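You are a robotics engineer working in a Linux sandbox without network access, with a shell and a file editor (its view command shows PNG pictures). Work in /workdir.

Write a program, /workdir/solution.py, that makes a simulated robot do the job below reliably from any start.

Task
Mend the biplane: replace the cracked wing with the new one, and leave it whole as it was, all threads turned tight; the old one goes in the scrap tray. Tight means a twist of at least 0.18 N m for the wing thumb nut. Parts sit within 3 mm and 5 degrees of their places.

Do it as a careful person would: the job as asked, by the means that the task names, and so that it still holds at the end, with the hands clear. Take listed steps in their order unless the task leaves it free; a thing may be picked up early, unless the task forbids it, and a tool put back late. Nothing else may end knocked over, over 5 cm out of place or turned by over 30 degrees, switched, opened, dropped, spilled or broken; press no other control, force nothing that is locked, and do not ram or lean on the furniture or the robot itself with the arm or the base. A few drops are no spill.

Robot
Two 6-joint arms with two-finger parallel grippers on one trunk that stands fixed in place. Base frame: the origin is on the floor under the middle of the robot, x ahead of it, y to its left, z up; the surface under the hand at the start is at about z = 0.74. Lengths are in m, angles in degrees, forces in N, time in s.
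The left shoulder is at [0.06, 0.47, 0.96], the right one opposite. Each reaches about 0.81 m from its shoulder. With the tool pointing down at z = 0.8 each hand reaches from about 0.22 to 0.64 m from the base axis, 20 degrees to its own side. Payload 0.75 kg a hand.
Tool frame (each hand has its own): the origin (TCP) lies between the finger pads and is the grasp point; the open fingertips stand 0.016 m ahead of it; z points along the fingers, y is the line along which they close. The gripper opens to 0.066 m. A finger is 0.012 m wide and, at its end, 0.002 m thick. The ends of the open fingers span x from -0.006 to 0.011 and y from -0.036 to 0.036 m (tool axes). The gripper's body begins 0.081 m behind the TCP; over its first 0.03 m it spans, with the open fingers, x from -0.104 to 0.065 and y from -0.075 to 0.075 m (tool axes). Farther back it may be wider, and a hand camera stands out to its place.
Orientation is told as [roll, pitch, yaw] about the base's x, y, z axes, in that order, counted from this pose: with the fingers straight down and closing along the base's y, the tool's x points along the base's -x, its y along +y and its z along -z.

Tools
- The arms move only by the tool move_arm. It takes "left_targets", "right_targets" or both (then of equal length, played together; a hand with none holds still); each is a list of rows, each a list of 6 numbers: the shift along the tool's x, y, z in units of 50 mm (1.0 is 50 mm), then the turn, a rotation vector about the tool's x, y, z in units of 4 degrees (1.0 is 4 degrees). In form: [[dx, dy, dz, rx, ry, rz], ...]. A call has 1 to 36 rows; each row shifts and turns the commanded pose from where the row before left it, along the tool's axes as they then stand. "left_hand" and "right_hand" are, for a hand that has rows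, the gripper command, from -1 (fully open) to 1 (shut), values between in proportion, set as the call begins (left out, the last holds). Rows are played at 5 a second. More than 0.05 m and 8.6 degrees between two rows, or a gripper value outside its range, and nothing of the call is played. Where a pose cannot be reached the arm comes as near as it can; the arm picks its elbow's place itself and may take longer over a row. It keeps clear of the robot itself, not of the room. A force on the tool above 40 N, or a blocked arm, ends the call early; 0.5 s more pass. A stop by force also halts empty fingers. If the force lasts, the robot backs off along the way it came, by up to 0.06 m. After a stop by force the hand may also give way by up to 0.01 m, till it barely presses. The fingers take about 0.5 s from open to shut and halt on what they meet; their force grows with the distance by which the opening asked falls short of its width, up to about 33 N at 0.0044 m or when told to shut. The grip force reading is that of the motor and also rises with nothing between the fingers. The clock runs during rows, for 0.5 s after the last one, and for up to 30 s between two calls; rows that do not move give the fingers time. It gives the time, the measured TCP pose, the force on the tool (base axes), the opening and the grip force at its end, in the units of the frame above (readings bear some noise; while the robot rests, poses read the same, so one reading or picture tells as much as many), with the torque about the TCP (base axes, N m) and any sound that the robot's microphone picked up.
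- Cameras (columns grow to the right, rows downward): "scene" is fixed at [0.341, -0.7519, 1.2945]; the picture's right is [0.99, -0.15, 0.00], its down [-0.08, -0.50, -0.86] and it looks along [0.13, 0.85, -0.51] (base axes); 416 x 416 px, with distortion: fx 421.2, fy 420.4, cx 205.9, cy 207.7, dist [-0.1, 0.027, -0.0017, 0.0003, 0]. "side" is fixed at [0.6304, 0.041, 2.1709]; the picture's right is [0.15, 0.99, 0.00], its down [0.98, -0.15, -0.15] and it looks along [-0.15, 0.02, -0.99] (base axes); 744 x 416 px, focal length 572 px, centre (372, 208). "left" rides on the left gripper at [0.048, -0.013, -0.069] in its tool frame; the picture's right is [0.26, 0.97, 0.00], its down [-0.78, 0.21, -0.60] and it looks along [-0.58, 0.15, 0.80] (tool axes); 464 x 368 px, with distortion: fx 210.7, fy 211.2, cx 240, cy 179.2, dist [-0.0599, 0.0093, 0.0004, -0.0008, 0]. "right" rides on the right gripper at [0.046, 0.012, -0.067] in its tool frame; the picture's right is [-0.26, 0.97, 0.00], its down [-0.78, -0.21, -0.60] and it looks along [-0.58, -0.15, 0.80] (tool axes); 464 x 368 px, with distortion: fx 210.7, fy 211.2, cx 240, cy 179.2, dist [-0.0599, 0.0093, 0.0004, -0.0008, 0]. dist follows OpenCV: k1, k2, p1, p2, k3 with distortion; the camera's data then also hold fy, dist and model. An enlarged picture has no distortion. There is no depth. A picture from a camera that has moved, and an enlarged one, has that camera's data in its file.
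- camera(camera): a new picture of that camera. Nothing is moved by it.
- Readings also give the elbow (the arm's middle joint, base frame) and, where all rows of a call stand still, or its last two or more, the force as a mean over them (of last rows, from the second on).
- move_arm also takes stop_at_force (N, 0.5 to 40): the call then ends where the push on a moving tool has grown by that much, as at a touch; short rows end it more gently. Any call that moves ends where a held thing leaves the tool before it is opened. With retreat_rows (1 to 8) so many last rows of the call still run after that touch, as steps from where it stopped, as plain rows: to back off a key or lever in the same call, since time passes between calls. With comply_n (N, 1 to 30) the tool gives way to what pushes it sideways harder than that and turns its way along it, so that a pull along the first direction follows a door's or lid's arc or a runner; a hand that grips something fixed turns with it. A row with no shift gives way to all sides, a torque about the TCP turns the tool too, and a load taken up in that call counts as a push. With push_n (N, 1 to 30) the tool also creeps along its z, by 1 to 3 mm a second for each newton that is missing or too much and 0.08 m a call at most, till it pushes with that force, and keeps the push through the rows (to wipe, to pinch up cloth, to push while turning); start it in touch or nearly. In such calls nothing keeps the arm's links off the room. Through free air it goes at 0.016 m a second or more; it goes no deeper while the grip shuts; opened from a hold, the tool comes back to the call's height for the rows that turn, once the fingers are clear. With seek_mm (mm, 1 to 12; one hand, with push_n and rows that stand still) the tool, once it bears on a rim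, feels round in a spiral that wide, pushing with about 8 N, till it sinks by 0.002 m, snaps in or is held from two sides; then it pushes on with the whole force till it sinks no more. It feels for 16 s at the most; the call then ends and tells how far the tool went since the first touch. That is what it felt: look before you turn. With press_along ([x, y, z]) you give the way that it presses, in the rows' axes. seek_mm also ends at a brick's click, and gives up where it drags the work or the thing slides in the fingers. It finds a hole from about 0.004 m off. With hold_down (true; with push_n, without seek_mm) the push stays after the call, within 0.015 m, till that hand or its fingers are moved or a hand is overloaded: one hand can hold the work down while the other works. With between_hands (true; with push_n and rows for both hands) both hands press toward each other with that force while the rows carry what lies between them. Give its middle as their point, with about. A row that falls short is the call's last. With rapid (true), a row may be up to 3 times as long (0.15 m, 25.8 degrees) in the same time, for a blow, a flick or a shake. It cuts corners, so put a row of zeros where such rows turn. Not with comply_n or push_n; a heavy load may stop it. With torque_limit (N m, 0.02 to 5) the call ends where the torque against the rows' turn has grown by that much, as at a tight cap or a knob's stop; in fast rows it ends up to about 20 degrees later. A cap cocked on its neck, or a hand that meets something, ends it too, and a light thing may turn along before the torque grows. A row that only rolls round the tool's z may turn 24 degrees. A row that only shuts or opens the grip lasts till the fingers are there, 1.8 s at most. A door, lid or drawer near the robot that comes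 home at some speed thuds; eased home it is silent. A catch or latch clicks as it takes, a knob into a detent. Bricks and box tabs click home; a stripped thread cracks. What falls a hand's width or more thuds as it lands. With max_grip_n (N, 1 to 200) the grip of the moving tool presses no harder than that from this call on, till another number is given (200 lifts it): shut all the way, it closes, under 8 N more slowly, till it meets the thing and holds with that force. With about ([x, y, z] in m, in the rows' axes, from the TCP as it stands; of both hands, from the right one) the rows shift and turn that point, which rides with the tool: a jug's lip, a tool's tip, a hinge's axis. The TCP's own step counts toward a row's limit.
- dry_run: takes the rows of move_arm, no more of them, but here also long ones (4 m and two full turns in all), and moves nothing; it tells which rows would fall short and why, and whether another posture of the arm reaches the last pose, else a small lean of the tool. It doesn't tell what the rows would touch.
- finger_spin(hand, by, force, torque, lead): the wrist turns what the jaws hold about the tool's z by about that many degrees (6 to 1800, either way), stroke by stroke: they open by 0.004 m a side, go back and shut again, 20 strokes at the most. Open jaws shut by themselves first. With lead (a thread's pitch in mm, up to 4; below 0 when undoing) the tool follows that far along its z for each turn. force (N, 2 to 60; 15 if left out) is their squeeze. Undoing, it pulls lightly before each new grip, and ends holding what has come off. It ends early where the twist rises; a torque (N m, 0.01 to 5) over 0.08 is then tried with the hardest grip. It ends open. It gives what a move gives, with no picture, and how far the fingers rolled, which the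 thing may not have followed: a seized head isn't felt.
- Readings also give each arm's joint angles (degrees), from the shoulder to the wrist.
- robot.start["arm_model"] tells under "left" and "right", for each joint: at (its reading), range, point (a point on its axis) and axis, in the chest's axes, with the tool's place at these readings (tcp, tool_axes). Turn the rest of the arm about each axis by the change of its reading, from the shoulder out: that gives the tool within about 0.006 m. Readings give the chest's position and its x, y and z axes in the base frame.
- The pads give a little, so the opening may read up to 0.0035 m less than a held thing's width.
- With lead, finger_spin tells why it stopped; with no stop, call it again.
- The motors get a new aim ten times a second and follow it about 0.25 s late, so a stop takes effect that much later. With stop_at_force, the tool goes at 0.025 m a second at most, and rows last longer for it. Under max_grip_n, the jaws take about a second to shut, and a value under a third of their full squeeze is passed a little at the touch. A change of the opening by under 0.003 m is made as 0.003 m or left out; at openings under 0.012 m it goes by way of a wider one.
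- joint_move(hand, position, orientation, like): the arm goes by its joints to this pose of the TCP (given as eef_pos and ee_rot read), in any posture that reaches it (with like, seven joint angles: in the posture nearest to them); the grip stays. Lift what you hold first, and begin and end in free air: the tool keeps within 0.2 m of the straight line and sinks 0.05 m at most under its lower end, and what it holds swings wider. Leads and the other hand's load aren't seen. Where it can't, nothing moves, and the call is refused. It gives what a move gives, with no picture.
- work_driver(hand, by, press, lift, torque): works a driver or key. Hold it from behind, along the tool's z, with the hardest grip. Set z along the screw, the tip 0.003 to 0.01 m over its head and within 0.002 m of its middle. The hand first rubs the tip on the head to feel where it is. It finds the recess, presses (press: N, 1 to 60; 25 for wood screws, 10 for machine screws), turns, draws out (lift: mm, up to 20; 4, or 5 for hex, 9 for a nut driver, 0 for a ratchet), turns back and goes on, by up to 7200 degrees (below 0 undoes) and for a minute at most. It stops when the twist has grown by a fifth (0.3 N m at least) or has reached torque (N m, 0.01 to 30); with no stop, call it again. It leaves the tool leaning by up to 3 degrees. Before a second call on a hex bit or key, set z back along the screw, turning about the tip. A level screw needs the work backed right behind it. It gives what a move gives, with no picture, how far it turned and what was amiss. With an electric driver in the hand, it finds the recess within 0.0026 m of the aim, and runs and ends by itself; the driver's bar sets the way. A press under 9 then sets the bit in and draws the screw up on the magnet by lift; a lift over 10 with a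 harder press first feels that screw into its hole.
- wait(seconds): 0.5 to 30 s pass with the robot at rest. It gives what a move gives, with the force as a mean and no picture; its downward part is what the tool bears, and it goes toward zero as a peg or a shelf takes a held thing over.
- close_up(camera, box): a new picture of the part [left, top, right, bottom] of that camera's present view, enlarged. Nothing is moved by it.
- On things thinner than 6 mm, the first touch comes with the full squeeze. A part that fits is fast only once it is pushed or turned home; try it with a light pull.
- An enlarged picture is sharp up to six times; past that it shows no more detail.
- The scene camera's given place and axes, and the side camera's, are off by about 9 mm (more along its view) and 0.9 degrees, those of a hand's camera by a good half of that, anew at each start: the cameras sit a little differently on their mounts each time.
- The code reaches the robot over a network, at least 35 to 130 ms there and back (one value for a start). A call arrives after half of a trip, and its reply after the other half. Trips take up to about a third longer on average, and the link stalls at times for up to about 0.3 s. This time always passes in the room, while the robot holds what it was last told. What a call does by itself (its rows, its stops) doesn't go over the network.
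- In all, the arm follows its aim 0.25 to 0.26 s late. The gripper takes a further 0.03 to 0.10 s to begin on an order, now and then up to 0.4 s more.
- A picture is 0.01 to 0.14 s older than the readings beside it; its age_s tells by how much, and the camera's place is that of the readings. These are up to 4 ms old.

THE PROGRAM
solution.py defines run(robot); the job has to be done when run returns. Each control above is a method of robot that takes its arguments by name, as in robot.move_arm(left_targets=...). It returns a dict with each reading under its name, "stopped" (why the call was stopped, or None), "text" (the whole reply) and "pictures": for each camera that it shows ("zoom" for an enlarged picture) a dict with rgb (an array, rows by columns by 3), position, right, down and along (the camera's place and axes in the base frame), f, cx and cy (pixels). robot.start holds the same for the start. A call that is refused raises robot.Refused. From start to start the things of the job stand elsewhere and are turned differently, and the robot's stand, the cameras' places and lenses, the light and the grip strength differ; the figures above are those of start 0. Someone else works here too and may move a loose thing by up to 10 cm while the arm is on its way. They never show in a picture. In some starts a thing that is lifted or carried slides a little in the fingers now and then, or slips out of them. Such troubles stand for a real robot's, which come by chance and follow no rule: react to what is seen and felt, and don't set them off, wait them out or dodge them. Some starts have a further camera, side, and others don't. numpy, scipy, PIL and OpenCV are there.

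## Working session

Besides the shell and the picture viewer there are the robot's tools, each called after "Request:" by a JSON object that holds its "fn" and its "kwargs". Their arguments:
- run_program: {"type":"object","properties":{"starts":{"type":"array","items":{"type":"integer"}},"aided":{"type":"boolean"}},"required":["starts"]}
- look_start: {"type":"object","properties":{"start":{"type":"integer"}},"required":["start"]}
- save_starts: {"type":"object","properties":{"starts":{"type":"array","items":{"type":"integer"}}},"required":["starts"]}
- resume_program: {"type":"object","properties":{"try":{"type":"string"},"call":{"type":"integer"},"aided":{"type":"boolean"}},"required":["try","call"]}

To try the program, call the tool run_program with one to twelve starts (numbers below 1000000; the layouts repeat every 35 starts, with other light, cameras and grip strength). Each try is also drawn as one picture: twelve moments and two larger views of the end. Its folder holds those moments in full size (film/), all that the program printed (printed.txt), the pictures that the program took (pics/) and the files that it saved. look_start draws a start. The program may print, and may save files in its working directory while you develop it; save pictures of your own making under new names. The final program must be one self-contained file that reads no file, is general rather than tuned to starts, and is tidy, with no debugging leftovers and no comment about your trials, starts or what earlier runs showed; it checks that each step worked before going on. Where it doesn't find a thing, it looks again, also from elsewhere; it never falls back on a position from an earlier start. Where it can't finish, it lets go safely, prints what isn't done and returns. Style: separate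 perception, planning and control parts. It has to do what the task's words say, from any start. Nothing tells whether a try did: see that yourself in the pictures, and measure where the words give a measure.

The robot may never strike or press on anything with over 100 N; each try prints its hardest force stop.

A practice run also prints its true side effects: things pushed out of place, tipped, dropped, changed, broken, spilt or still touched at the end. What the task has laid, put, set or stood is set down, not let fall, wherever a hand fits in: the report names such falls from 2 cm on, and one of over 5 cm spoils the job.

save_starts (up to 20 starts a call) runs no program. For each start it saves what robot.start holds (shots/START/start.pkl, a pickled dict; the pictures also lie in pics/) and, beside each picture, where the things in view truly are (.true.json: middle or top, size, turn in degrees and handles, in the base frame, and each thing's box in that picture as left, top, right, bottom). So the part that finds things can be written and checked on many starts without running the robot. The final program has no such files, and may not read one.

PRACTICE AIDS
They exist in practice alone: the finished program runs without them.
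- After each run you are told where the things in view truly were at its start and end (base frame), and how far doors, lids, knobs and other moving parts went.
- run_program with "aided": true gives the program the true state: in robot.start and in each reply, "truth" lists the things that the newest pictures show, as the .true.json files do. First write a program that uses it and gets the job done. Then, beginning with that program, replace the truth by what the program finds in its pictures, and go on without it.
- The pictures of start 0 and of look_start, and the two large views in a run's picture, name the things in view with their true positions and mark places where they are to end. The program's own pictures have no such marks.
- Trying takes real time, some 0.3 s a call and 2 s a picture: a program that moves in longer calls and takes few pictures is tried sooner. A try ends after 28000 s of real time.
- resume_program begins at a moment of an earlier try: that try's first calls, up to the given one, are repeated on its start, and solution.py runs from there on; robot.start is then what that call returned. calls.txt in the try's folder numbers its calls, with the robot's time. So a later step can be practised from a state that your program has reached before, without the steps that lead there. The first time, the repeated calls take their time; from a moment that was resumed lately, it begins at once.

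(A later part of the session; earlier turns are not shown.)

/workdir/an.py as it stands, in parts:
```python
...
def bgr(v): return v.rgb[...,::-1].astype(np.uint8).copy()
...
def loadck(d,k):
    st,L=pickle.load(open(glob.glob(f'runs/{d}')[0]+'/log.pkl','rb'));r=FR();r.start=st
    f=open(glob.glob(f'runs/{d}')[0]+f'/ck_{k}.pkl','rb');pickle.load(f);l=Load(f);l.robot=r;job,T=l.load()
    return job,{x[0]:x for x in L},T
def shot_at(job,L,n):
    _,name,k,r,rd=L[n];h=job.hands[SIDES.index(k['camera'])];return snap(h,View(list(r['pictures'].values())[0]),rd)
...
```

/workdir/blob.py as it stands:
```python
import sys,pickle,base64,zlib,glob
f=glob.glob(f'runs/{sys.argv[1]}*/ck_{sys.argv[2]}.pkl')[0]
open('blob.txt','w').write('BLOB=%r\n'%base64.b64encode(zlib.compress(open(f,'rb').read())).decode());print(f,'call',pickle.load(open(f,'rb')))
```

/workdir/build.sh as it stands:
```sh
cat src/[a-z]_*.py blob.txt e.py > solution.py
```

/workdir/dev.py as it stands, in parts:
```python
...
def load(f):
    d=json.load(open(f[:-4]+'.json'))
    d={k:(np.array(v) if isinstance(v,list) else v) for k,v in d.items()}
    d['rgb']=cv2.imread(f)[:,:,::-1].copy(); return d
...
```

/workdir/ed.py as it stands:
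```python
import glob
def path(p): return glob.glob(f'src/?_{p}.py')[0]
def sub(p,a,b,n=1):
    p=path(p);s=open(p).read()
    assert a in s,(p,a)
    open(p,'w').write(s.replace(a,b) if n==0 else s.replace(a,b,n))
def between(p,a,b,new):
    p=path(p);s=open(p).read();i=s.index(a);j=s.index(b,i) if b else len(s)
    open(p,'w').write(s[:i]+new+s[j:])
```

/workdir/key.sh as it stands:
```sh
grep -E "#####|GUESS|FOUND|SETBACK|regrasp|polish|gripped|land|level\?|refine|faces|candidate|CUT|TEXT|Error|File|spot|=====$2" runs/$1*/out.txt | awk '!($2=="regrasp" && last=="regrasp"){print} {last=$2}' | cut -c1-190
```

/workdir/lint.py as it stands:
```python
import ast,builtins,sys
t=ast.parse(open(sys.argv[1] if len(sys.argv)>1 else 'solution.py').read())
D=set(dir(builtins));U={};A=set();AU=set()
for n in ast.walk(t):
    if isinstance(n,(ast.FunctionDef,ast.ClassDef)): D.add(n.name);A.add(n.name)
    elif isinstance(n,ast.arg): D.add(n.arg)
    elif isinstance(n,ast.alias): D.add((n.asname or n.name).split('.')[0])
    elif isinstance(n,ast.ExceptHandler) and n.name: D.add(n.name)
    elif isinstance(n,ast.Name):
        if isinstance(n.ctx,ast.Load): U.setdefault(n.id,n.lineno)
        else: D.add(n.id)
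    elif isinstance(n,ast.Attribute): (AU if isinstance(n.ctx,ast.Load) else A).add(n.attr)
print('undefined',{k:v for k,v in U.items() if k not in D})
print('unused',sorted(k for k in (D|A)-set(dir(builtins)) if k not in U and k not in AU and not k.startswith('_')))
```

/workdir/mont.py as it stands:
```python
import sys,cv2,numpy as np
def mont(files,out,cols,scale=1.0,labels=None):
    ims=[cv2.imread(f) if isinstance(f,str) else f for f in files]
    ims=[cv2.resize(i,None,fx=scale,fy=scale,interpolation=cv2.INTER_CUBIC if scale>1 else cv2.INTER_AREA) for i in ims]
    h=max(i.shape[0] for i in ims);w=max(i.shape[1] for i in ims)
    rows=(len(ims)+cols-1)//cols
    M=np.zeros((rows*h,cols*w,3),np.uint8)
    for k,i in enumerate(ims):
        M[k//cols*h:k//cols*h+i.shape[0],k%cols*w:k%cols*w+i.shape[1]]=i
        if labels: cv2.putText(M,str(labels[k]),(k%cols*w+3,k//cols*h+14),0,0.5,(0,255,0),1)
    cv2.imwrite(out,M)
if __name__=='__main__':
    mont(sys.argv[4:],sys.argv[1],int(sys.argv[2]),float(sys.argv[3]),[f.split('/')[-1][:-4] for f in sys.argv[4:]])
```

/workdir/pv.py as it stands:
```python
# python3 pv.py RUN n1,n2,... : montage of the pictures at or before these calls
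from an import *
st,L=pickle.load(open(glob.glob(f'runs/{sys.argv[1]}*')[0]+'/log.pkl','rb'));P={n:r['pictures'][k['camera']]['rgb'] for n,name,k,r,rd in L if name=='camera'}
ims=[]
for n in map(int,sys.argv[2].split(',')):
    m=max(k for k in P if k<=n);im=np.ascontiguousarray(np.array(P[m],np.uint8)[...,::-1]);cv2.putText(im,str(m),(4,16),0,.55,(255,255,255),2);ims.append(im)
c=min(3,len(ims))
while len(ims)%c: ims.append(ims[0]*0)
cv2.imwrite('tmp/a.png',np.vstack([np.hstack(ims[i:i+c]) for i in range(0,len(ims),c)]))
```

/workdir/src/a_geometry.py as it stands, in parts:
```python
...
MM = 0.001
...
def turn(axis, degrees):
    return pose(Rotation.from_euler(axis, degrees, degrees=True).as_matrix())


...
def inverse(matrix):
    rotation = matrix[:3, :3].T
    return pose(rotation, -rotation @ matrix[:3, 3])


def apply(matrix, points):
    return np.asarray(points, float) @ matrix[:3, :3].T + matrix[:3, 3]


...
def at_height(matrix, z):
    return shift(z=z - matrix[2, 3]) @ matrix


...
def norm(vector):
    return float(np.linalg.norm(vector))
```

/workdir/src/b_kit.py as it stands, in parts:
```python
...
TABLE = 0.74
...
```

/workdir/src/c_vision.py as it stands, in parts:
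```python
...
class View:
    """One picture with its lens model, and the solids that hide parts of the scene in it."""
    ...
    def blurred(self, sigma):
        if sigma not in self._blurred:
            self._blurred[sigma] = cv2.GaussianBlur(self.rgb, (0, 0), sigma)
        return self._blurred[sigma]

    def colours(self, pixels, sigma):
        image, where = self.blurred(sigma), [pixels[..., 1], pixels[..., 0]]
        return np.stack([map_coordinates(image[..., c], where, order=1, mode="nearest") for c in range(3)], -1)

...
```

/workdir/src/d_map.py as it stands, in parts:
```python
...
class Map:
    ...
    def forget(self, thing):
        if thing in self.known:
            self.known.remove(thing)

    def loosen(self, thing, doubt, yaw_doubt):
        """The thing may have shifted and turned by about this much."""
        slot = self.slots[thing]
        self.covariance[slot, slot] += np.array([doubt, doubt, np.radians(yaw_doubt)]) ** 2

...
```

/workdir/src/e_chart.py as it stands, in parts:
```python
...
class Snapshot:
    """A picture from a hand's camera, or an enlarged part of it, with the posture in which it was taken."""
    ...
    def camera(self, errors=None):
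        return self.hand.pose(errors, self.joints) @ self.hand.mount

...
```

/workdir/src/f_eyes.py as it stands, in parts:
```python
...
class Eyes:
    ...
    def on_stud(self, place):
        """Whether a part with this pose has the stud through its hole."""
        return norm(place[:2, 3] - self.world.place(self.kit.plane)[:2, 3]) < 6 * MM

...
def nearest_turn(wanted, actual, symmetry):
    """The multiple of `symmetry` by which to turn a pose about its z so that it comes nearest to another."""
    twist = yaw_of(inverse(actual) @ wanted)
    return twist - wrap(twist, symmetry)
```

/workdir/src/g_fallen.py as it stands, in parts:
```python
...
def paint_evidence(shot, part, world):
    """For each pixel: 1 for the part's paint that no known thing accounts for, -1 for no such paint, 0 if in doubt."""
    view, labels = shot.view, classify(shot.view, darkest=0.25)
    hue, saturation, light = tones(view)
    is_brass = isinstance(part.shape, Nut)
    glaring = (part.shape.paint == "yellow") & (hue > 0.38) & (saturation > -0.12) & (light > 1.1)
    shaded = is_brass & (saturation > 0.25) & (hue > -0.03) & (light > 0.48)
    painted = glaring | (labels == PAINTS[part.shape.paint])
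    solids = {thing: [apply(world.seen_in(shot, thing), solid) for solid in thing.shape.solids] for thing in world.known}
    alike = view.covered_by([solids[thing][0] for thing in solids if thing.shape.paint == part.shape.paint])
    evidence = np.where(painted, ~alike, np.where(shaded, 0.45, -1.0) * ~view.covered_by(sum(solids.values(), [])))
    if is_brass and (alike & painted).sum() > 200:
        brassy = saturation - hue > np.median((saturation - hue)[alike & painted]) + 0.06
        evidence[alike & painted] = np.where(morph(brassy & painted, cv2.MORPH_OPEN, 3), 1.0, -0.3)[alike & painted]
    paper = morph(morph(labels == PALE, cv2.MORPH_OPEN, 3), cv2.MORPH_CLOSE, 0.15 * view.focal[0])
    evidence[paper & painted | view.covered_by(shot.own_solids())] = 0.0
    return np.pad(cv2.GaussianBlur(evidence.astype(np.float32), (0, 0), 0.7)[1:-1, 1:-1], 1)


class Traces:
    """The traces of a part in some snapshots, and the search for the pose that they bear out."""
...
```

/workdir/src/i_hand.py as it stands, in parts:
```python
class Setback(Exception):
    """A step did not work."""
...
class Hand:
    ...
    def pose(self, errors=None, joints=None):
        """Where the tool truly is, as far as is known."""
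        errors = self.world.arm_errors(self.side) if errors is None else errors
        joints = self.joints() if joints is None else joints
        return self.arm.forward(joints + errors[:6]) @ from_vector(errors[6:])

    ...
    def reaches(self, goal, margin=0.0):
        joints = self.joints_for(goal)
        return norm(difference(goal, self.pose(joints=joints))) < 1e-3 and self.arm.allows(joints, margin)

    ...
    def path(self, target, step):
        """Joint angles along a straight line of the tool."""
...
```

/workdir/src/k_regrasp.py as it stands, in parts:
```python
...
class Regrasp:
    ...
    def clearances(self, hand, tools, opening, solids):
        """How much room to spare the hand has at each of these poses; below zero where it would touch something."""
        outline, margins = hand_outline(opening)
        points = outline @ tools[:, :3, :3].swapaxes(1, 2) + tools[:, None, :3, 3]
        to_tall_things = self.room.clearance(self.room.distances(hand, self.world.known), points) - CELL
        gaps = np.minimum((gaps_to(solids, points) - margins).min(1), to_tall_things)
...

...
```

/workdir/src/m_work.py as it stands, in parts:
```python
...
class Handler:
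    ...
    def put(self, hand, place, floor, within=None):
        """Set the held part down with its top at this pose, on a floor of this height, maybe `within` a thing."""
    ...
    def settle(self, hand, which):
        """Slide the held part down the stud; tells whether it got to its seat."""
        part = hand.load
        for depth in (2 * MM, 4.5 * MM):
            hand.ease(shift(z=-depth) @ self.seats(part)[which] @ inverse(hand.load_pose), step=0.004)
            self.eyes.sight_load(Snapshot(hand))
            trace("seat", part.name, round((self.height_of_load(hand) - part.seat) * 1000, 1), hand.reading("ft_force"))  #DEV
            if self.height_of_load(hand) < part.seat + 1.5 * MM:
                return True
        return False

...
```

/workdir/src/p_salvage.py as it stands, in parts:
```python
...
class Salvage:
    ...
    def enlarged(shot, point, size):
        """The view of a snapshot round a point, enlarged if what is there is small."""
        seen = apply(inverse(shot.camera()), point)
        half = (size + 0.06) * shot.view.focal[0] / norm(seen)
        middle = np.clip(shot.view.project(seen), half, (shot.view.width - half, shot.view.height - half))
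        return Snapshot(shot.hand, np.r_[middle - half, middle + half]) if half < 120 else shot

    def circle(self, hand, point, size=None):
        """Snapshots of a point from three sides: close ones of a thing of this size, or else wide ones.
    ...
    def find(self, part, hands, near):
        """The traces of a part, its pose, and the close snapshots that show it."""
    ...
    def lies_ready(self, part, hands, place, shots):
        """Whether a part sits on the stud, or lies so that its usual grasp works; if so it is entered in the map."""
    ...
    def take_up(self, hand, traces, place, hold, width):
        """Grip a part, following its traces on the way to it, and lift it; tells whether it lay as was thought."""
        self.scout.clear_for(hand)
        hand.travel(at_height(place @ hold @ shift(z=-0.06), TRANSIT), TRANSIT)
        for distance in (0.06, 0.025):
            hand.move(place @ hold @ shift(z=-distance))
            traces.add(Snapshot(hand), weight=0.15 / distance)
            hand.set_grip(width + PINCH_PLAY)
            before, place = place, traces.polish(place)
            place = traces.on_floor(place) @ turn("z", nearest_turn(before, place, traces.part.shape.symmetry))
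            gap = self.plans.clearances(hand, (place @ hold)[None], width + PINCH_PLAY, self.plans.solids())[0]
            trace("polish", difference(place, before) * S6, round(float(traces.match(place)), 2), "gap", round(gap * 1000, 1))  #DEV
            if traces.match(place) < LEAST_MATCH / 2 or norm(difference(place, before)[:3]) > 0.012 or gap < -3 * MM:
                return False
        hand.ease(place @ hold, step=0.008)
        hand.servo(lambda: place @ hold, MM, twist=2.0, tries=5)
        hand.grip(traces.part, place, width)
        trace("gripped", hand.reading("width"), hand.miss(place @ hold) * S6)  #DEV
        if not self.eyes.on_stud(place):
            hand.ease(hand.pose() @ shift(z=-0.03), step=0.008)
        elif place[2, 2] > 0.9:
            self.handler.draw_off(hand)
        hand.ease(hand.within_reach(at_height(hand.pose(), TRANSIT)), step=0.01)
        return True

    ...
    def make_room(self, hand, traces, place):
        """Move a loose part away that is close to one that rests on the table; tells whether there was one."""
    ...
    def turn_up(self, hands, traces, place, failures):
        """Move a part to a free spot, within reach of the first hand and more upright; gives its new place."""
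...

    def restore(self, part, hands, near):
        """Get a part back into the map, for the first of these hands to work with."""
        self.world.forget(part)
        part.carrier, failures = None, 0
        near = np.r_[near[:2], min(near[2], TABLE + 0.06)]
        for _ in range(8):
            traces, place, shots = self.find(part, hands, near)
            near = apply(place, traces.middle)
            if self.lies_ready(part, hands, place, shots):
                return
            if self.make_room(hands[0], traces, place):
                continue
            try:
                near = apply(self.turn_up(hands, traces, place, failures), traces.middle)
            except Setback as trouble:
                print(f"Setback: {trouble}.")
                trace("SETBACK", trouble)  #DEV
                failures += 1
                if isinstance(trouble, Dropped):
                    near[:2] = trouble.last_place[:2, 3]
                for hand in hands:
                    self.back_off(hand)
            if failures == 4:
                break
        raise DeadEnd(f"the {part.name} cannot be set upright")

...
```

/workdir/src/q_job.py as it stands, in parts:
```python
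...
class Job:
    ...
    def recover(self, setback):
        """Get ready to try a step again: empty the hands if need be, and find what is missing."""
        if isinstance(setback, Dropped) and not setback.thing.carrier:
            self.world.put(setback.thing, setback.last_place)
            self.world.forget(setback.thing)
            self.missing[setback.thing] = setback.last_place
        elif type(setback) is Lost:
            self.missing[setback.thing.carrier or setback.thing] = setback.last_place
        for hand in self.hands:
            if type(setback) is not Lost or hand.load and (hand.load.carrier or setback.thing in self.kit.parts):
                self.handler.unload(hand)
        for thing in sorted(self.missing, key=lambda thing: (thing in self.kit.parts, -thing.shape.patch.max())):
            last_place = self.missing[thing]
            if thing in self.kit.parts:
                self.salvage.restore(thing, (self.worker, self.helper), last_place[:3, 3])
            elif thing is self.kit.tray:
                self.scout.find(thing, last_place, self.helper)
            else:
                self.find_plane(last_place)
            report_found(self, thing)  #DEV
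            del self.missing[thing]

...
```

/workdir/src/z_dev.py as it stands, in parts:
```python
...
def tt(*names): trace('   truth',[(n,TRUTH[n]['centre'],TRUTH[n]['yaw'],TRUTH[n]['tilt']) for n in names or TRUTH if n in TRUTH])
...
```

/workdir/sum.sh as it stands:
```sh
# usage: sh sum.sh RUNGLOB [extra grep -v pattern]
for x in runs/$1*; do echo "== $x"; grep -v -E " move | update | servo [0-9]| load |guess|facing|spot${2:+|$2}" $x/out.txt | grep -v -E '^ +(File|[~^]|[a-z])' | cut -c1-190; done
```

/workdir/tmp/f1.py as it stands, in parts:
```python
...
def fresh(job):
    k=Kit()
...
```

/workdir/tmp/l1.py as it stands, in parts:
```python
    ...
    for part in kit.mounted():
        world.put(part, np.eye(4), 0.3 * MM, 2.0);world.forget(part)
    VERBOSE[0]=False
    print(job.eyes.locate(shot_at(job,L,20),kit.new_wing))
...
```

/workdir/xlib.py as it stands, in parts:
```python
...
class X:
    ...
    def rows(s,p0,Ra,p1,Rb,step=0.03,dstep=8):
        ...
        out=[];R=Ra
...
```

```bash
cd /workdir; python3 pv.py 048_start100 275,277,279,288,289,291,292,294,295; cat src/k_regrasp.py
```

```text
# =============================================================================
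# Planning: how to grip a fallen part so that it can be set down more upright
# =============================================================================

PINCH_PLAY = 0.02
TILTS = np.array([(turn("y", lean) @ turn("x", side))[:3, :3] @ TOOL_DOWN
                  for lean in np.arange(-56, 45, 4) for side in np.arange(-60, 61, 7.5)])


def hand_outline(opening):
    """Points of the fingers at an opening, of the camera and of the gripper's body; and the room that each needs."""
    points = [(x, side * (opening / MM / 2 + y), 16 - back)
              for back in (0, 6, 12, 19, 26, 34, 42, 52, 64, 78) for side in (1, -1) for y in (0, 2.5 + 0.45 * back)
              for x in np.linspace(-2 - 0.36 * back, 8.5 + 0.2 * back, 2 + back // 12)]
    points = np.vstack([np.array(points) * MM, lattice((40, 68), (-35, 35), -54), lattice((-104, 65), (-75, 75), -81)])
    return points, 0.5 * MM + 0.07 * (FINGERTIP - points[:, 2])


def gaps_to(solids, points):
    """About how far each point is from the nearest of some convex solids."""
    gaps = np.full(points.shape[:-1], 0.05)
    for solid in solids:
        near = ((points > solid.min(0) - 0.01) & (points < solid.max(0) + 0.01)).all(-1)
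        faces = ConvexHull(solid).equations
        gaps[near] = np.minimum(gaps[near], (points[near] @ faces[:, :3].T + faces[:, 3]).max(-1, initial=-1.0))
    return gaps


def pinch_poses(point, direction):
    """The tool's poses in a part's frame that close the fingers on a point along a direction, and their depths."""
    across = np.cross(direction, np.eye(3)[np.argmin(np.abs(direction))])
    return [(pose(np.c_[across * side, np.multiply(direction, side), np.cross(across, direction)], np.array(point) * MM)
             @ turn("y", angle) @ shift(x=-3 * MM, z=depth - FINGERTIP), depth)
            for side in (1, -1) for angle in np.arange(0, 360, 5) for depth in np.array([1.5, 4, 8, 13]) * MM]


def falls(shape, ups):
    """How far a shape's middle sinks when it is let go on the table with these of its directions pointing up."""
    corners = np.vstack(shape.solids)
    middle = np.average([solid.mean(0) for solid in shape.solids], 0, [ConvexHull(solid).volume for solid in shape.solids])
    rests = np.vstack([apply(turn("z", yaw), shape.rests) for yaw in turns_of(shape)] + [(0, 0, -1)])
    rests /= np.linalg.norm(rests, axis=1)[:, None]
    nearest = ((middle - corners) @ rests.T).max(0)[np.argmax(ups @ rests.T, -1)]
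    return np.maximum((ups @ (middle - corners).T).max(-1) - nearest, 0.0)


def landing_costs(part, holds, width):
    """For each grasp and each of the tool's tilts, how far from upright and from rest the part touches the table.

    It is endless where the hand would touch first.
    """
    points, margins = hand_outline(width + PINCH_PLAY)
    ups = TILTS[:, 2] @ holds[:, :3, :3].swapaxes(1, 2)
    part_low = (ups @ np.vstack(part.shape.solids).T).min(-1) - np.einsum("ni,nki->nk", holds[:, :3, 3], ups)
    hand_low = (points @ TILTS[:, 2].T - margins[:, None]).min(0)
    upright = abs(ups[..., 2]) if part.shape.reversible else ups[..., 2]
    tilts = np.degrees(np.arccos(np.clip(upright, -1, 1))) + 0.08 * np.degrees(np.arccos(-TILTS[:, 2, 2]))
    return np.where(hand_low > part_low, tilts + 5 * falls(part.shape, ups) / MM, np.inf)


class Regrasp:
    """Chooses grasps that are clear of everything known, and poses in which to let go."""

    def __init__(self, room):
        self.room, self.world = room, room.world

    def solids(self, but=None):
        return [apply(self.world.place(thing), solid) for thing in self.world.known if thing is not but for solid in thing.shape.solids]

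    def clearances(self, hand, tools, opening, solids):
        """How much room to spare the hand has at each of these poses; below zero where it would touch something."""
        outline, margins = hand_outline(opening)
        points = outline @ tools[:, :3, :3].swapaxes(1, 2) + tools[:, None, :3, 3]
        to_tall_things = self.room.clearance(self.room.distances(hand, self.world.known), points) - CELL
        gaps = np.minimum((gaps_to(solids, points) - margins).min(1), to_tall_things)
        return np.where((points[..., 2] - margins).min(1) > TABLE, gaps, -1.0)

    def grasps(self, hand, part, place):
        """The grasps within reach of a part at this pose, the most promising first: pose in its frame, and width."""
        others, own = self.solids(), [apply(place, solid) for solid in part.shape.solids]
        middle, options = np.vstack(part.shape.solids).mean(0), []
        for point, direction, width in part.shape.pinches:
            holds, depths = map(np.array, zip(*pinch_poses(point, direction)))
            leans = np.degrees(np.arccos(np.clip(-(place @ holds)[:, 2, 2], -1, 1)))
            holds, depths, leans, opening = holds[leans < 56], depths[leans < 56], leans[leans < 56], width * MM + PINCH_PLAY
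            if len(holds):
                gaps = np.min([self.clearances(hand, place @ holds, opening, others + own),
                               self.clearances(hand, place @ holds @ shift(z=-0.025), opening, others),
                               self.clearances(hand, place @ holds @ shift(z=-0.06), OPEN, others)], 0)
                scores = (1500 * np.minimum(gaps, 5 * MM) + 1000 * np.minimum(depths, 8 * MM) - 0.1 * leans
                          - 150 * norm(np.array(point) * MM - middle) - landing_costs(part, holds, width * MM).min(1))
                options += [(score, hold, width * MM) for score, hold in zip(scores[gaps > 0], holds[gaps > 0]) if score > -np.inf]
        considered = []
        for score, hold, width in sorted(options, key=lambda option: -option[0]):
            way = at_height(place @ hold @ shift(z=-0.06), TRANSIT), place @ hold @ shift(z=-0.06), place @ hold
            is_new = all(norm(difference(hold, other) * (10, 10, 10, 1, 1, 1)) > 0.15 for other in considered)
            if is_new and all(hand.reaches(tool, margin=1.5) for tool in way):
                considered.append(hold)
                if hand.keeps_off_robot(way):
                    trace("regrasp", len(options), len(considered), round(score, 1), "width", width, "at", apply(hold, (0.003, 0, 0.016)) * 1000, "lean", round(tilt_of(place @ hold)))  #DEV
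                    yield hold, width

    def landing(self, hand, near, pull):
        """The pose of the tool at which the held part touches a free spot, as nearly upright as may be."""
        part, hold = hand.load, inverse(hand.load_pose)
        costs = landing_costs(part, hold[None], hand.load_width)[0]
        for k in np.argsort(costs)[:12]:
            lying = pose(TILTS[k]) @ hand.load_pose
            lying = shift(z=TABLE - apply(lying, np.vstack(part.shape.solids))[:, 2].min()) @ lying
            spot = self.room.free_spot(hand, part, lying, hold, near, pull, ample=0.08) if costs[k] < np.inf else None
            if spot is not None:
                trace("landing", round(np.degrees(np.arccos(np.clip(spot[2, 2], -1, 1)))), "up", spot[2, :3], "cost", round(costs[k]), "lean", round(tilt_of(spot @ hold)))  #DEV
                return spot @ hold
        raise Setback(f"there is no room on the table for the {part.name}")
```

View /workdir/tmp/a.png

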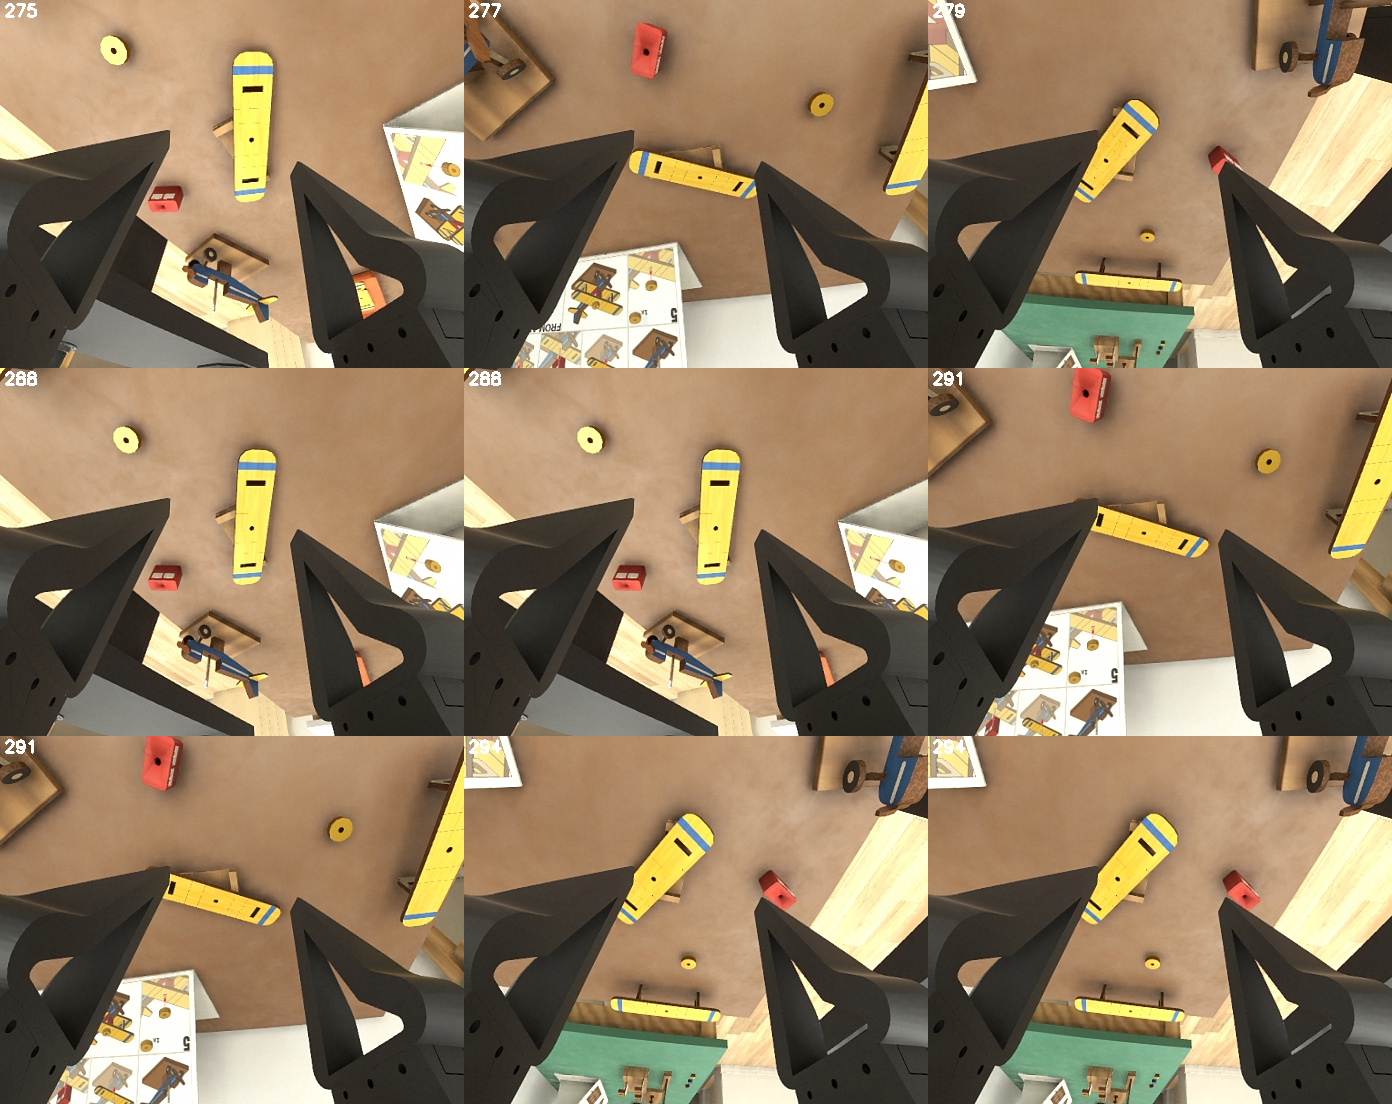

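```bash
cd /workdir; sed -n 30,60p tmp/f1.py; cat > tmp/g1.py <<'EOF'
import sys; sys.path.insert(0,'tmp')
from f1 import *
run=sys.argv[1];rows=[]
for n in map(int,sys.argv[2].split(',')):
    job,L,Tr=loadck(run,f'g{n}');fresh(job);part=getattr(job.kit,sys.argv[3])
    calls=[];k=n
    while len(calls)<3:
        if L[k][1]=='close_up': calls.append(k);k-=1
        elif L[k][1]=='camera': calls.append(k)
        k-=1
    shots=[shot_at(job,L,c) for c in calls[::-1]]
    T=Traces(part,job.world,shots);ims=[]
    for v,cam,ev,_ in T.views:
        e=np.dstack([ev<-.1,ev>.1,ev>.1]).astype(np.uint8)*np.array([90,255,255],np.uint8)
        ims+=[cv2.resize(x,(250,250)) for x in (bgr(v),e)]
    rows.append(np.hstack(ims))
cv2.imwrite('tmp/a.png',np.vstack(rows))
EOF
python3 tmp/g1.py 048_start100 279,295,373 new_wing
```

```text
    shots=[shot_at(job,L,c) for c in calls[::-1]]
    t=time.time();T=Traces(part,job.world,shots);G=T.guesses();p=T.refine(G[0])
    tr=Tr.get(NAMES.get(part.name,part.name),{})
    print(run,n,*desc(T,p),'truth',[tr.get(k) for k in('centre','yaw','tilt')],'t',round(time.time()-t,1));return panel(T,p,230)
if __name__=='__main__':
    cv2.imwrite('tmp/a.png',np.vstack([gcase(a.split(':')[0]+'*',int(a.split(':')[1]),a.split(':')[2]) for a in sys.argv[1:]]))
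```

View /workdir/tmp/a.png

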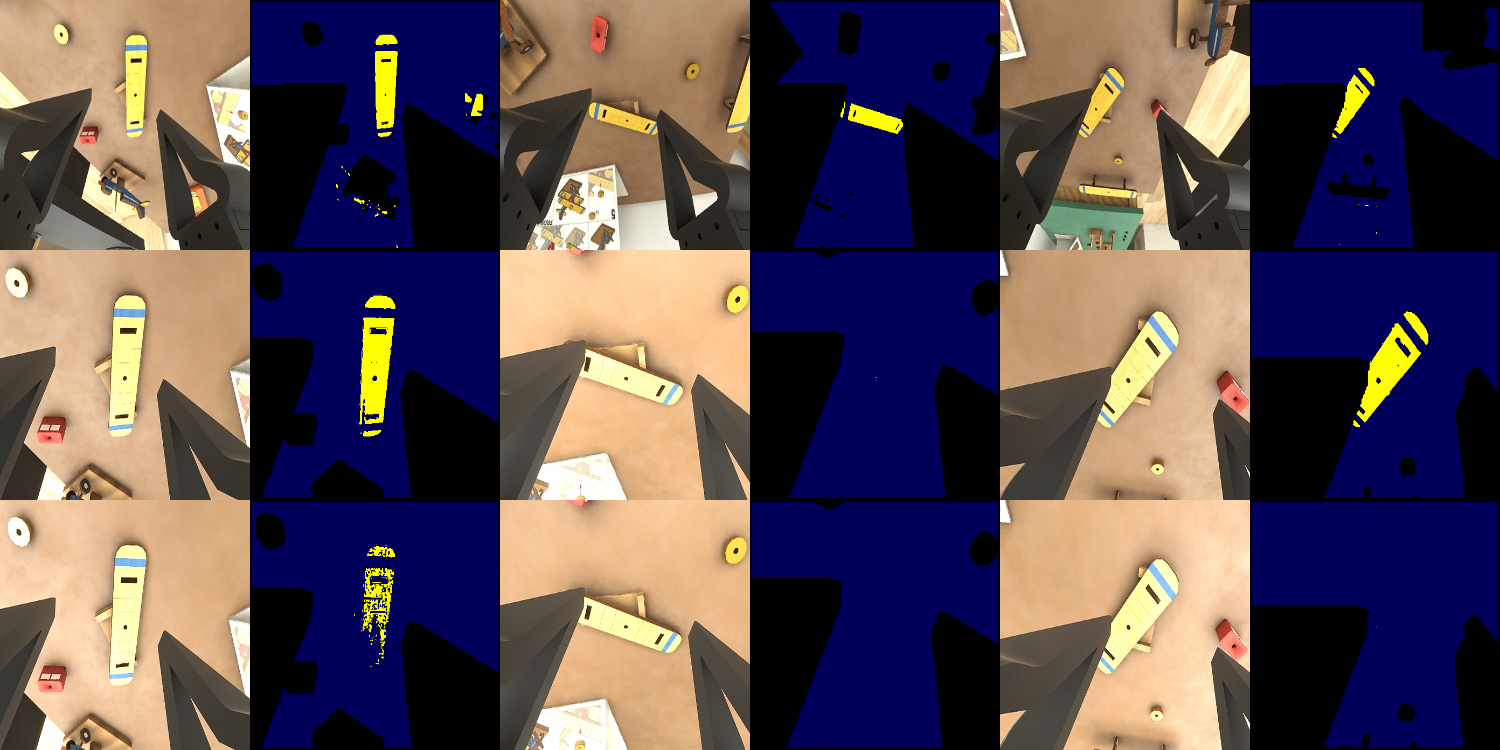

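```bash
cd /workdir; cat > tmp/g2.py <<'EOF'
import sys; sys.path.insert(0,'.')
from an import *
def tab(v):
    red, green, blue = np.moveaxis(v.blurred(0.7), -1, 0)
    hue, saturation = (green - blue) / np.maximum(red - blue, 1), (red - blue) / np.maximum(red, 1)
    brown = (red > 60) & (hue > 0.3) & (hue < 0.54) & (saturation > 0.25) & (saturation < 0.62)
    return np.median(red[brown]) if brown.sum()>500 else 0
out=[]
for d in sorted(glob.glob('runs/04[0-8]*')):
    try: st,L=pickle.load(open(d+'/log.pkl','rb'))
    except Exception: continue
    z=[(n,int(tab(View(r['pictures']['zoom'])))) for n,name,k,r,rd in L if name=='close_up']
    w=[tab(View(r['pictures'][k['camera']])) for n,name,k,r,rd in L if name=='camera'][::4]
    if w: print(d[5:],'wide',np.percentile(w,[10,50,90,100]).round(),'zoom',[b for a,b in z][:15])
    out+=[(b,d[5:],a) for a,b in z]
print(sorted(out)[-30:])
EOF
python3 tmp/g2.py | cut -c1-700
```

```text
040_start78 wide [119. 148. 173. 192.] zoom [131, 118, 125, 124, 130, 135, 138, 138, 135, 131]
041_start78 wide [122. 147. 173. 174.] zoom [176, 161, 157, 178, 159, 160, 166, 152, 162, 180, 166, 155, 160, 166, 179]
042_start78 wide [123. 134. 149. 158.] zoom [172, 174, 164, 167, 163, 156, 180, 161, 157, 160, 168, 159, 167, 177, 153]
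043_start80 wide [103. 111. 119. 127.] zoom []
043_start81 wide [122. 134. 157. 168.] zoom [158]
043_start82 wide [129. 143. 157. 161.] zoom [190, 182, 188, 203, 203, 176, 204, 190, 181, 205, 192, 192, 208, 208, 180]
043_start83 wide [124. 135. 149. 167.] zoom [173, 172, 167, 164, 165, 183]
043_start84 wide [122. 132. 145. 150.] zoom []
043_start85 wide [132. 143. 164. 179.] zoom [157, 123, 116, 134, 137, 138, 161, 161, 176, 170, 150, 170, 140, 121, 148]
043_start86 wide [122. 129. 142. 155.] zoom []
043_start87 wide [151. 157. 182. 192.] zoom []
044_start85 wide [121. 128. 142. 146.] zoom []
045_start88 wide [114. 123. 132. 145.] zoom [113, 102, 119]
045_start89 wide [136. 149. 169. 179.] zoom []
045_start90 wide [123. 131. 146. 155.] zoom [162, 148, 151]
045_start91 wide [126. 140. 157. 161.] zoom [131, 127, 116, 150, 150, 151]
045_start92 wide [108. 116. 128. 134.] zoom [140, 127, 136]
045_start93 wide [118. 136. 152. 160.] zoom [189, 166, 135, 153, 146]
045_start94 wide [118. 131. 139. 144.] zoom [170, 165, 165, 164, 166, 167, 173, 151, 171, 150, 181, 169, 162, 171, 179]
045_start95 wide [120. 135. 153. 170.] zoom [146, 124, 136]
045_start96 wide [133. 139. 148. 165.] zoom [184, 178, 175]
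045_start97 wide [115. 124. 144. 155.] zoom [144, 160, 151, 164, 150, 152, 194, 184, 188]
046_start89 wide [155. 156. 160. 161.] zoom []
047_start89 wide [151. 155. 158. 159.] zoom []
048_start100 wide [150. 161. 180. 196.] zoom [211, 249, 203, 237, 230, 209, 207, 231, 231, 234, 233, 241, 226, 215]
048_start101 wide [135. 144. 159. 167.] zoom [188, 185, 182]
048_start102 wide [ 92. 101. 122. 124.] zoom []
048_start103 wide [107. 124. 134. 143.] zoom [153, 148, 166]
048_start104 wide [104. 114. 131. 143.] zoom []
048_start105 wide [ 85.  90. 117. 142.] zoom []
048_start106 wide [111. 124. 136. 142.] zoom []
048_start107 wide [111. 121. 137. 142.] zoom []
048_start108 wide [112. 123. 147. 161.] zoom []
048_start109 wide [124. 134. 140. 174.] zoom []
048_start98 wide [125. 137. 163. 173.] zoom [201, 182, 195, 210, 191, 229, 191, 163, 169]
048_start99 wide [140. 153. 169. 180.] zoom [224, 189, 204]
[(192, '043_start82', 179), (192, '043_start82', 197), (194, '045_start97', 267), (195, '048_start98', 290), (201, '048_start98', 284), (203, '043_start82', 155), (203, '043_start82', 158), (203, '048_start100', 295), (204, '043_start82', 164), (204, '048_start99', 275), (205, '043_start82', 173), (207, '048_start100', 334), (208, '043_start82', 182), (208, '043_start82', 185), (209, '048_start100', 331), (210, '043_start82', 191), (210, '048_start98', 312), (211, '048_start100', 289), (215, '048_start100', 421), (224, '048_start99', 269), (226, '048_start100', 418), (229, '048_start98', 318), (230, '048_start100', 328), (231, '048_start100', 362), (231, '048_start100', 367), (233, '048_star
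```

```bash
cd /workdir; cat > tmp/e4.py <<'EOF'
import sys; sys.path.insert(0,'.')
from ed import *
sub('salvage','''        """The view of a snapshot round a point, enlarged if what is there is small."""
        seen = apply(inverse(shot.camera()), point)
''','''        """The view of a snapshot round a point: enlarged if what is there is small, unless that washes out its colours."""
        if size > 0.05:
            return shot
        seen = apply(inverse(shot.camera()), point)
''')
sub('salvage','''        half = (size + 0.06) * shot.view.focal[0] / norm(seen)
''','''        half = min((size + 0.06) * shot.view.focal[0] / norm(seen), 120)
''')
sub('salvage','''        return Snapshot(shot.hand, np.r_[middle - half, middle + half]) if half < 120 else shot
''','''        zoom = Snapshot(shot.hand, np.r_[middle - half, middle + half])
        return zoom if np.percentile(zoom.view.rgb[..., 0], 70) < 210 else shot
''')
sub('fallen','''    glaring = (part.shape.paint == "yellow") & (hue > 0.38) & (saturation > -0.12) & (light > 1.1)
''','''    washed_out = (hue > 0.38) & (light > 1.1) | (hue > 0.28) & (view.blurred(0.7)[..., 0] > 245)
    glaring = (part.shape.paint == "yellow") & washed_out & (saturation > -0.12)
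''')
sub('salvage','''            gap = self.plans.clearances(hand, (place @ hold)[None]''','''            if not hand.reaches(place @ hold, margin=0.5):
                hold = inverse(place) @ pose((before @ hold)[:3, :3], (place @ hold)[:3, 3])
            gap = self.plans.clearances(hand, (place @ hold)[None]''')
sub('regrasp','margin=1.5) for tool in way','margin=2.5) for tool in way')
between('salvage','    def restore(self','            except Setback as trouble','''    def restore(self, part, hands, last_place):
        """Get a part back into the map, for the first of these hands to work with."""
        self.world.forget(part)
        part.carrier, failures = None, 0
        near = np.r_[last_place[:2, 3], min(last_place[2, 3], TABLE + 0.06)]
        if self.eyes.on_stud(last_place):
            shots = self.circle(hands[0], near, np.ptp(part.shape.patch) / 2)
            if self.lies_ready(part, hands, at_height(last_place, part.seat), shots):
                return
        for _ in range(8):
            traces, place, shots = self.find(part, hands, near)
            place = place @ turn("z", nearest_turn(self.world.place(part), place, part.shape.symmetry))
            near = apply(place, traces.middle)
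            if self.lies_ready(part, hands, place, shots):
                return
            if self.make_room(hands[0], traces, place):
                continue
            try:
                place = self.turn_up(hands, traces, place, failures)
                self.world.lose(part, place)
                near = apply(place, traces.middle)
''')
sub('map','''    def loosen(self''','''    def lose(self, thing, last_place):
        """Take a thing out, keeping only which way it last pointed."""
        self.put(thing, last_place)
        self.forget(thing)

    def loosen(self''')
sub('job','''            self.world.put(setback.thing, setback.last_place)
            self.world.forget(setback.thing)
''','''            self.world.lose(setback.thing, setback.last_place)
''')
sub('job','''            world.put(part, np.eye(4), 0.3 * MM, 2.0)
''','''            world.put(part, np.eye(4), 0.3 * MM, 2.0)
''')
sub('job','(self.worker, self.helper), last_place[:3, 3])','(self.worker, self.helper), last_place)')
sub('work','''        for depth in (2 * MM, 4.5 * MM):
''','''        for depth, play in ((2 * MM, 1.5 * MM), (4.5 * MM, 2.5 * MM)):
''')
sub('work','part.seat + 1.5 * MM:','part.seat + play:')
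EOF
python3 tmp/e4.py; cat > e.py <<'EOF'
def experiment(job):
    job.recover(Setback('x')); FIRST[0]=6; LAST[0]=6
    job.run();tt()
EOF
python3 blob.py 048_start100 g279; sh build.sh; python3 lint.py; python3 tmp/g1.py 048_start100 279,295,373 new_wing; sh key.sh 048_start107 | tail -12;  sh sum.sh 048_start107 'stroke|no sight' | grep -A12 "===== 6"; sh sum.sh 048_start104 'stroke|no sight' | grep -A32 "===== 8"
```

```text
runs/048_start100/ck_g279.pkl call (279, 99)
undefined {}
unused ['persistent_id', 'persistent_load', 'sys', 'time', 'truth']
160 ===== 5 put the cracked wing in the scrap tray t 258.9
208 ===== 6 put on the new wing t 330.1
253 SETBACK the new wing may not sit on its seat [366.5   33.15 804.  ]
260 refine new wing [1.05 0.4  1.   0.99] [54.38 39.85 53.68 53.59]
260 GUESS new wing centre [366.  31. 797.] yaw -131 tilt 0 match 0.82 truth [None, None, None]
260 level? new wing 3 [366.66  32.08 804.08] 804.1 0.8 on stud True
260 FOUND new wing [366.1   32.28 804.  ] -132 0 truth [None, None, None, None]
260 ===== 7 put on the cabin t 399.4
296 ===== 8 put on the upper wing t 446.7
367 ===== 9 put on and tighten the thumb nut t 519.2
464 CUT stopped in row 16 (left hand): the torque grew by the amount asked; the commanded pose is now the measured one
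495 ===== 10 put the plane back in its place t 693.1
208 ===== 6 put on the new wing t 330.1
232 lined up 1 [-0.15  0.36  1.14] [0.29 0.19 0.03]
234 dip new wing -1.7 off [0.24 1.35] pivot 1.3 [-3.2, 4.7, 5.8]
243 lined up 1 [-0.22 -0.39  0.08] [0.59 0.13 0.06]
245 dip new wing -1.2 off [0.02 0.86] pivot 3.3 [0.4, 0.3, 7.1]
247 dip new wing 3.5 off [0.27 0.47] pivot 3.4 [-1.2, -0.2, 4.2]
249 seat new wing 1.6 [4.6, -4.7, 4.0]
251 seat new wing 2.0 [1.9, -1.6, 4.2]
253 SETBACK the new wing may not sit on its seat [366.5   33.15 804.  ]
260 refine new wing [1.05 0.4  1.   0.99] [54.38 39.85 53.68 53.59]
260 GUESS new wing centre [366.  31. 797.] yaw -131 tilt 0 match 0.82 truth [None, None, None]
260 level? new wing 3 [366.66  32.08 804.08] 804.1 0.8 on stud True
260 FOUND new wing [366.1   32.28 804.  ] -132 0 truth [None, None, None, None]
309 ===== 8 put on the upper wing t 474.3
329 lined up 1 [ 0.05  0.28 -0.15] [ 0.15  0.3  -0.01]
331 dip upper wing 0.7 off [-1.14  0.26] pivot 2.9 [-4.1, 4.8, 3.8]
339 lined up 1 [ 0.11 -0.15 -0.13] [ 0.1   0.16 -0.03]
341 dip upper wing 0.5 off [-0.05 -0.16] pivot 9.4 [-1.3, 1.8, 2.9]
343 dip upper wing 0.8 off [-0.05 -0.17] pivot 9.3 [-3.8, 2.4, 1.9]
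343 SETBACK the upper wing has turned in the fingers [0. 0. 0.]
375 lined up 1 [-0.23 -0.12 -1.32] [-1.69 -1.25  0.05]
377 dip upper wing 0.8 off [ 0.61 -0.24] pivot 2.7 [1.6, -2.3, 2.6]
379 dip upper wing 3.5 off [ 1.13 -0.25] pivot 2.7 [-0.9, 0.2, 2.4]
381 seat upper wing 0.4 [7.1, -7.7, 1.3]
384 rise of upper wing 177 0.28221404128725425
384 ===== 9 put on and tighten the thumb nut t 567.4
416 servo FAILED 12 0 [-0.53 -0.33 -0.72] [-0.36 -0.31 -0.14]
425 lined up 2 [-0.31  0.23 -0.  ] [ 0.08  0.25 -0.24]
427 dip thumb nut 5.1 off [0.62 0.17] pivot 0.3 [-7.4, 7.7, 3.2]
491 CUT stopped in row 15 (left hand): the torque grew by the amount asked; the commanded pose is now the measured one
500 draw up 8.5 0.35 [0.21 0.16 0.21 0.23 0.22 0.31 0.35 0.39] [-1.1, 2.5, 7.9] 32.9 0.0267 0.8659
519 draw up 8.5 0.35 [0.25 0.33 0.27 0.24 0.33 0.35 0.37] [6.0, -6.8, 11.1] 33.1 0.0267 0.8657
522 ===== 10 put the plane back in its place t 768.7
```

View /workdir/tmp/a.png

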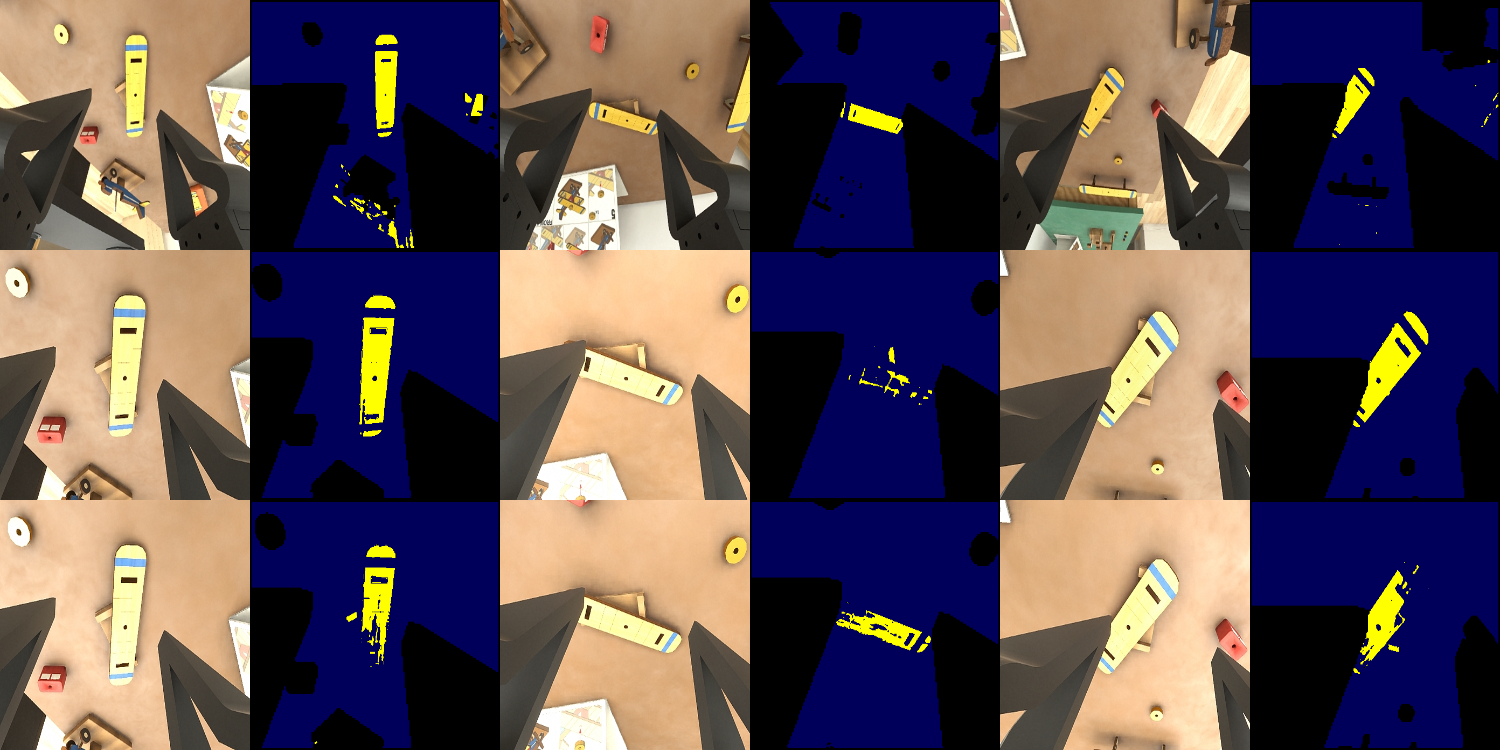

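```bash
cd /workdir; cat > tmp/e5.py <<'EOF'
import sys; sys.path.insert(0,'.')
from ed import *
sub('fallen','''    washed_out = (hue > 0.38) & (light > 1.1) | (hue > 0.28) & (view.blurred(0.7)[..., 0] > 245)
    glaring = (part.shape.paint == "yellow") & washed_out & (saturation > -0.12)
''','''    glaring = (part.shape.paint == "yellow") & (hue > 0.38) & (saturation > -0.12) & (light > 1.1)
''')
EOF
python3 tmp/e5.py; sh build.sh
```

```text
(no output)
```

Request:
{"fn": "resume_program", "kwargs": {"try": "048_start100", "call": 279, "aided": true}}

```text
start 100: the program ran to its end; ended at 544 s after 51 calls; force stops 0; side effects: none; picture: runs/049_start100/film.png
truly, at the start (base frame, m): biplane fuselage middle [0.451, -0.084, 0.799], turned -166.0 degrees; new wing middle [0.563, 0.216, 0.757], turned -94.0 degrees; red cabin block middle [0.443, -0.051, 0.822], turned -166.0 degrees; upper wing middle [0.443, -0.051, 0.822], turned -166.0 degrees; wing thumb nut middle [0.443, -0.051, 0.852], turned -166.0 degrees; cracked wing middle [0.443, -0.051, 0.801], turned -166.0 degrees; scrap tray top [0.6, -0.35, 0.744], turned -90.0 degrees; wing rest middle [0.563, 0.216, 0.747], turned -94.0 degrees; scrap tray middle [0.6, -0.35, 0.751], turned -90.0 degrees
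truly, at the end (base frame, m): biplane fuselage middle [0.394, 0.001, 0.799], turned -162.0 degrees; new wing middle [0.624, 0.214, 0.751], turned -137.0 degrees; red cabin block middle [0.415, 0.221, 0.758], turned -120.0 degrees; upper wing middle [0.535, 0.519, 0.764], turned -1.0 degrees; wing thumb nut middle [0.51, 0.406, 0.746], turned 88.0 degrees; cracked wing middle [0.605, -0.348, 0.747], turned 90.0 degrees; scrap tray top [0.6, -0.35, 0.744], turned -90.0 degrees; wing rest middle [0.539, 0.216, 0.747], turned -71.0 degrees; leaflet middle [0.852, -0.045, 0.873], turned -86.0 degrees
Setback: the fingers did not close on the new wing.
Setback: the fingers did not close on the new wing.
EXC <run_path>.Setback: the left hand was held up on its way
```

```bash
cd /workdir; sh key.sh 049 '|dip|seat'
```

```text
285 refine new wing [0.91 0.34 0.99 1.  ] [13.79 -2.98 -0.14  0.17]
285 GUESS new wing centre [591. 241. 755.] yaw -123 tilt 7 match 0.89 truth [[0.582, 0.239, 0.756], -122.0, 12]
285 level? new wing 3 [589.36 241.18 763.86] 763.9 11.3 on stud False
286 regrasp 508 1 -6.5 width 0.046 at [ 0.86  0.   -4.23] lean 29
290 polish [-3.49  2.65  1.43 -4.25 -6.75  2.5 ] 0.88 gap 42.7
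293 polish [-0.74 -1.16  0.17 -0.87 -2.29 -0.46] 0.93 gap 42.7
301 SETBACK the fingers did not close on the new wing
309 refine new wing [0.97 0.36 1.   1.  ] [10.39 -1.34  2.26  2.31]
309 GUESS new wing centre [589. 242. 752.] yaw -124 tilt 5 match 0.77 truth [[0.582, 0.241, 0.755], -125.0, 12]
309 level? new wing 3 [590.46 246.78 767.18] 766.9 10.4 on stud False
310 regrasp 464 1 4.3 width 0.046 at [-28.    0.   -4.5] lean 5
315 polish [-3.27  1.17  1.49 -1.33 -1.09 -0.43] 0.79 gap 42.7
318 polish [-0.76 -0.34  0.81 -2.39 -4.68  0.36] 0.85 gap 42.7
328 SETBACK the fingers did not close on the new wing
  File "solution.py", line 2511, in restore
  File "solution.py", line 2486, in turn_up
  File "solution.py", line 2441, in take_up
  File "solution.py", line 1540, in grip
  File "solution.py", line 2804, in run
  File "solution.py", line 2810, in experiment
  File "solution.py", line 2683, in recover
  File "solution.py", line 2521, in restore
  File "solution.py", line 2531, in back_off
  File "solution.py", line 1450, in rise
  File "solution.py", line 1442, in move
```

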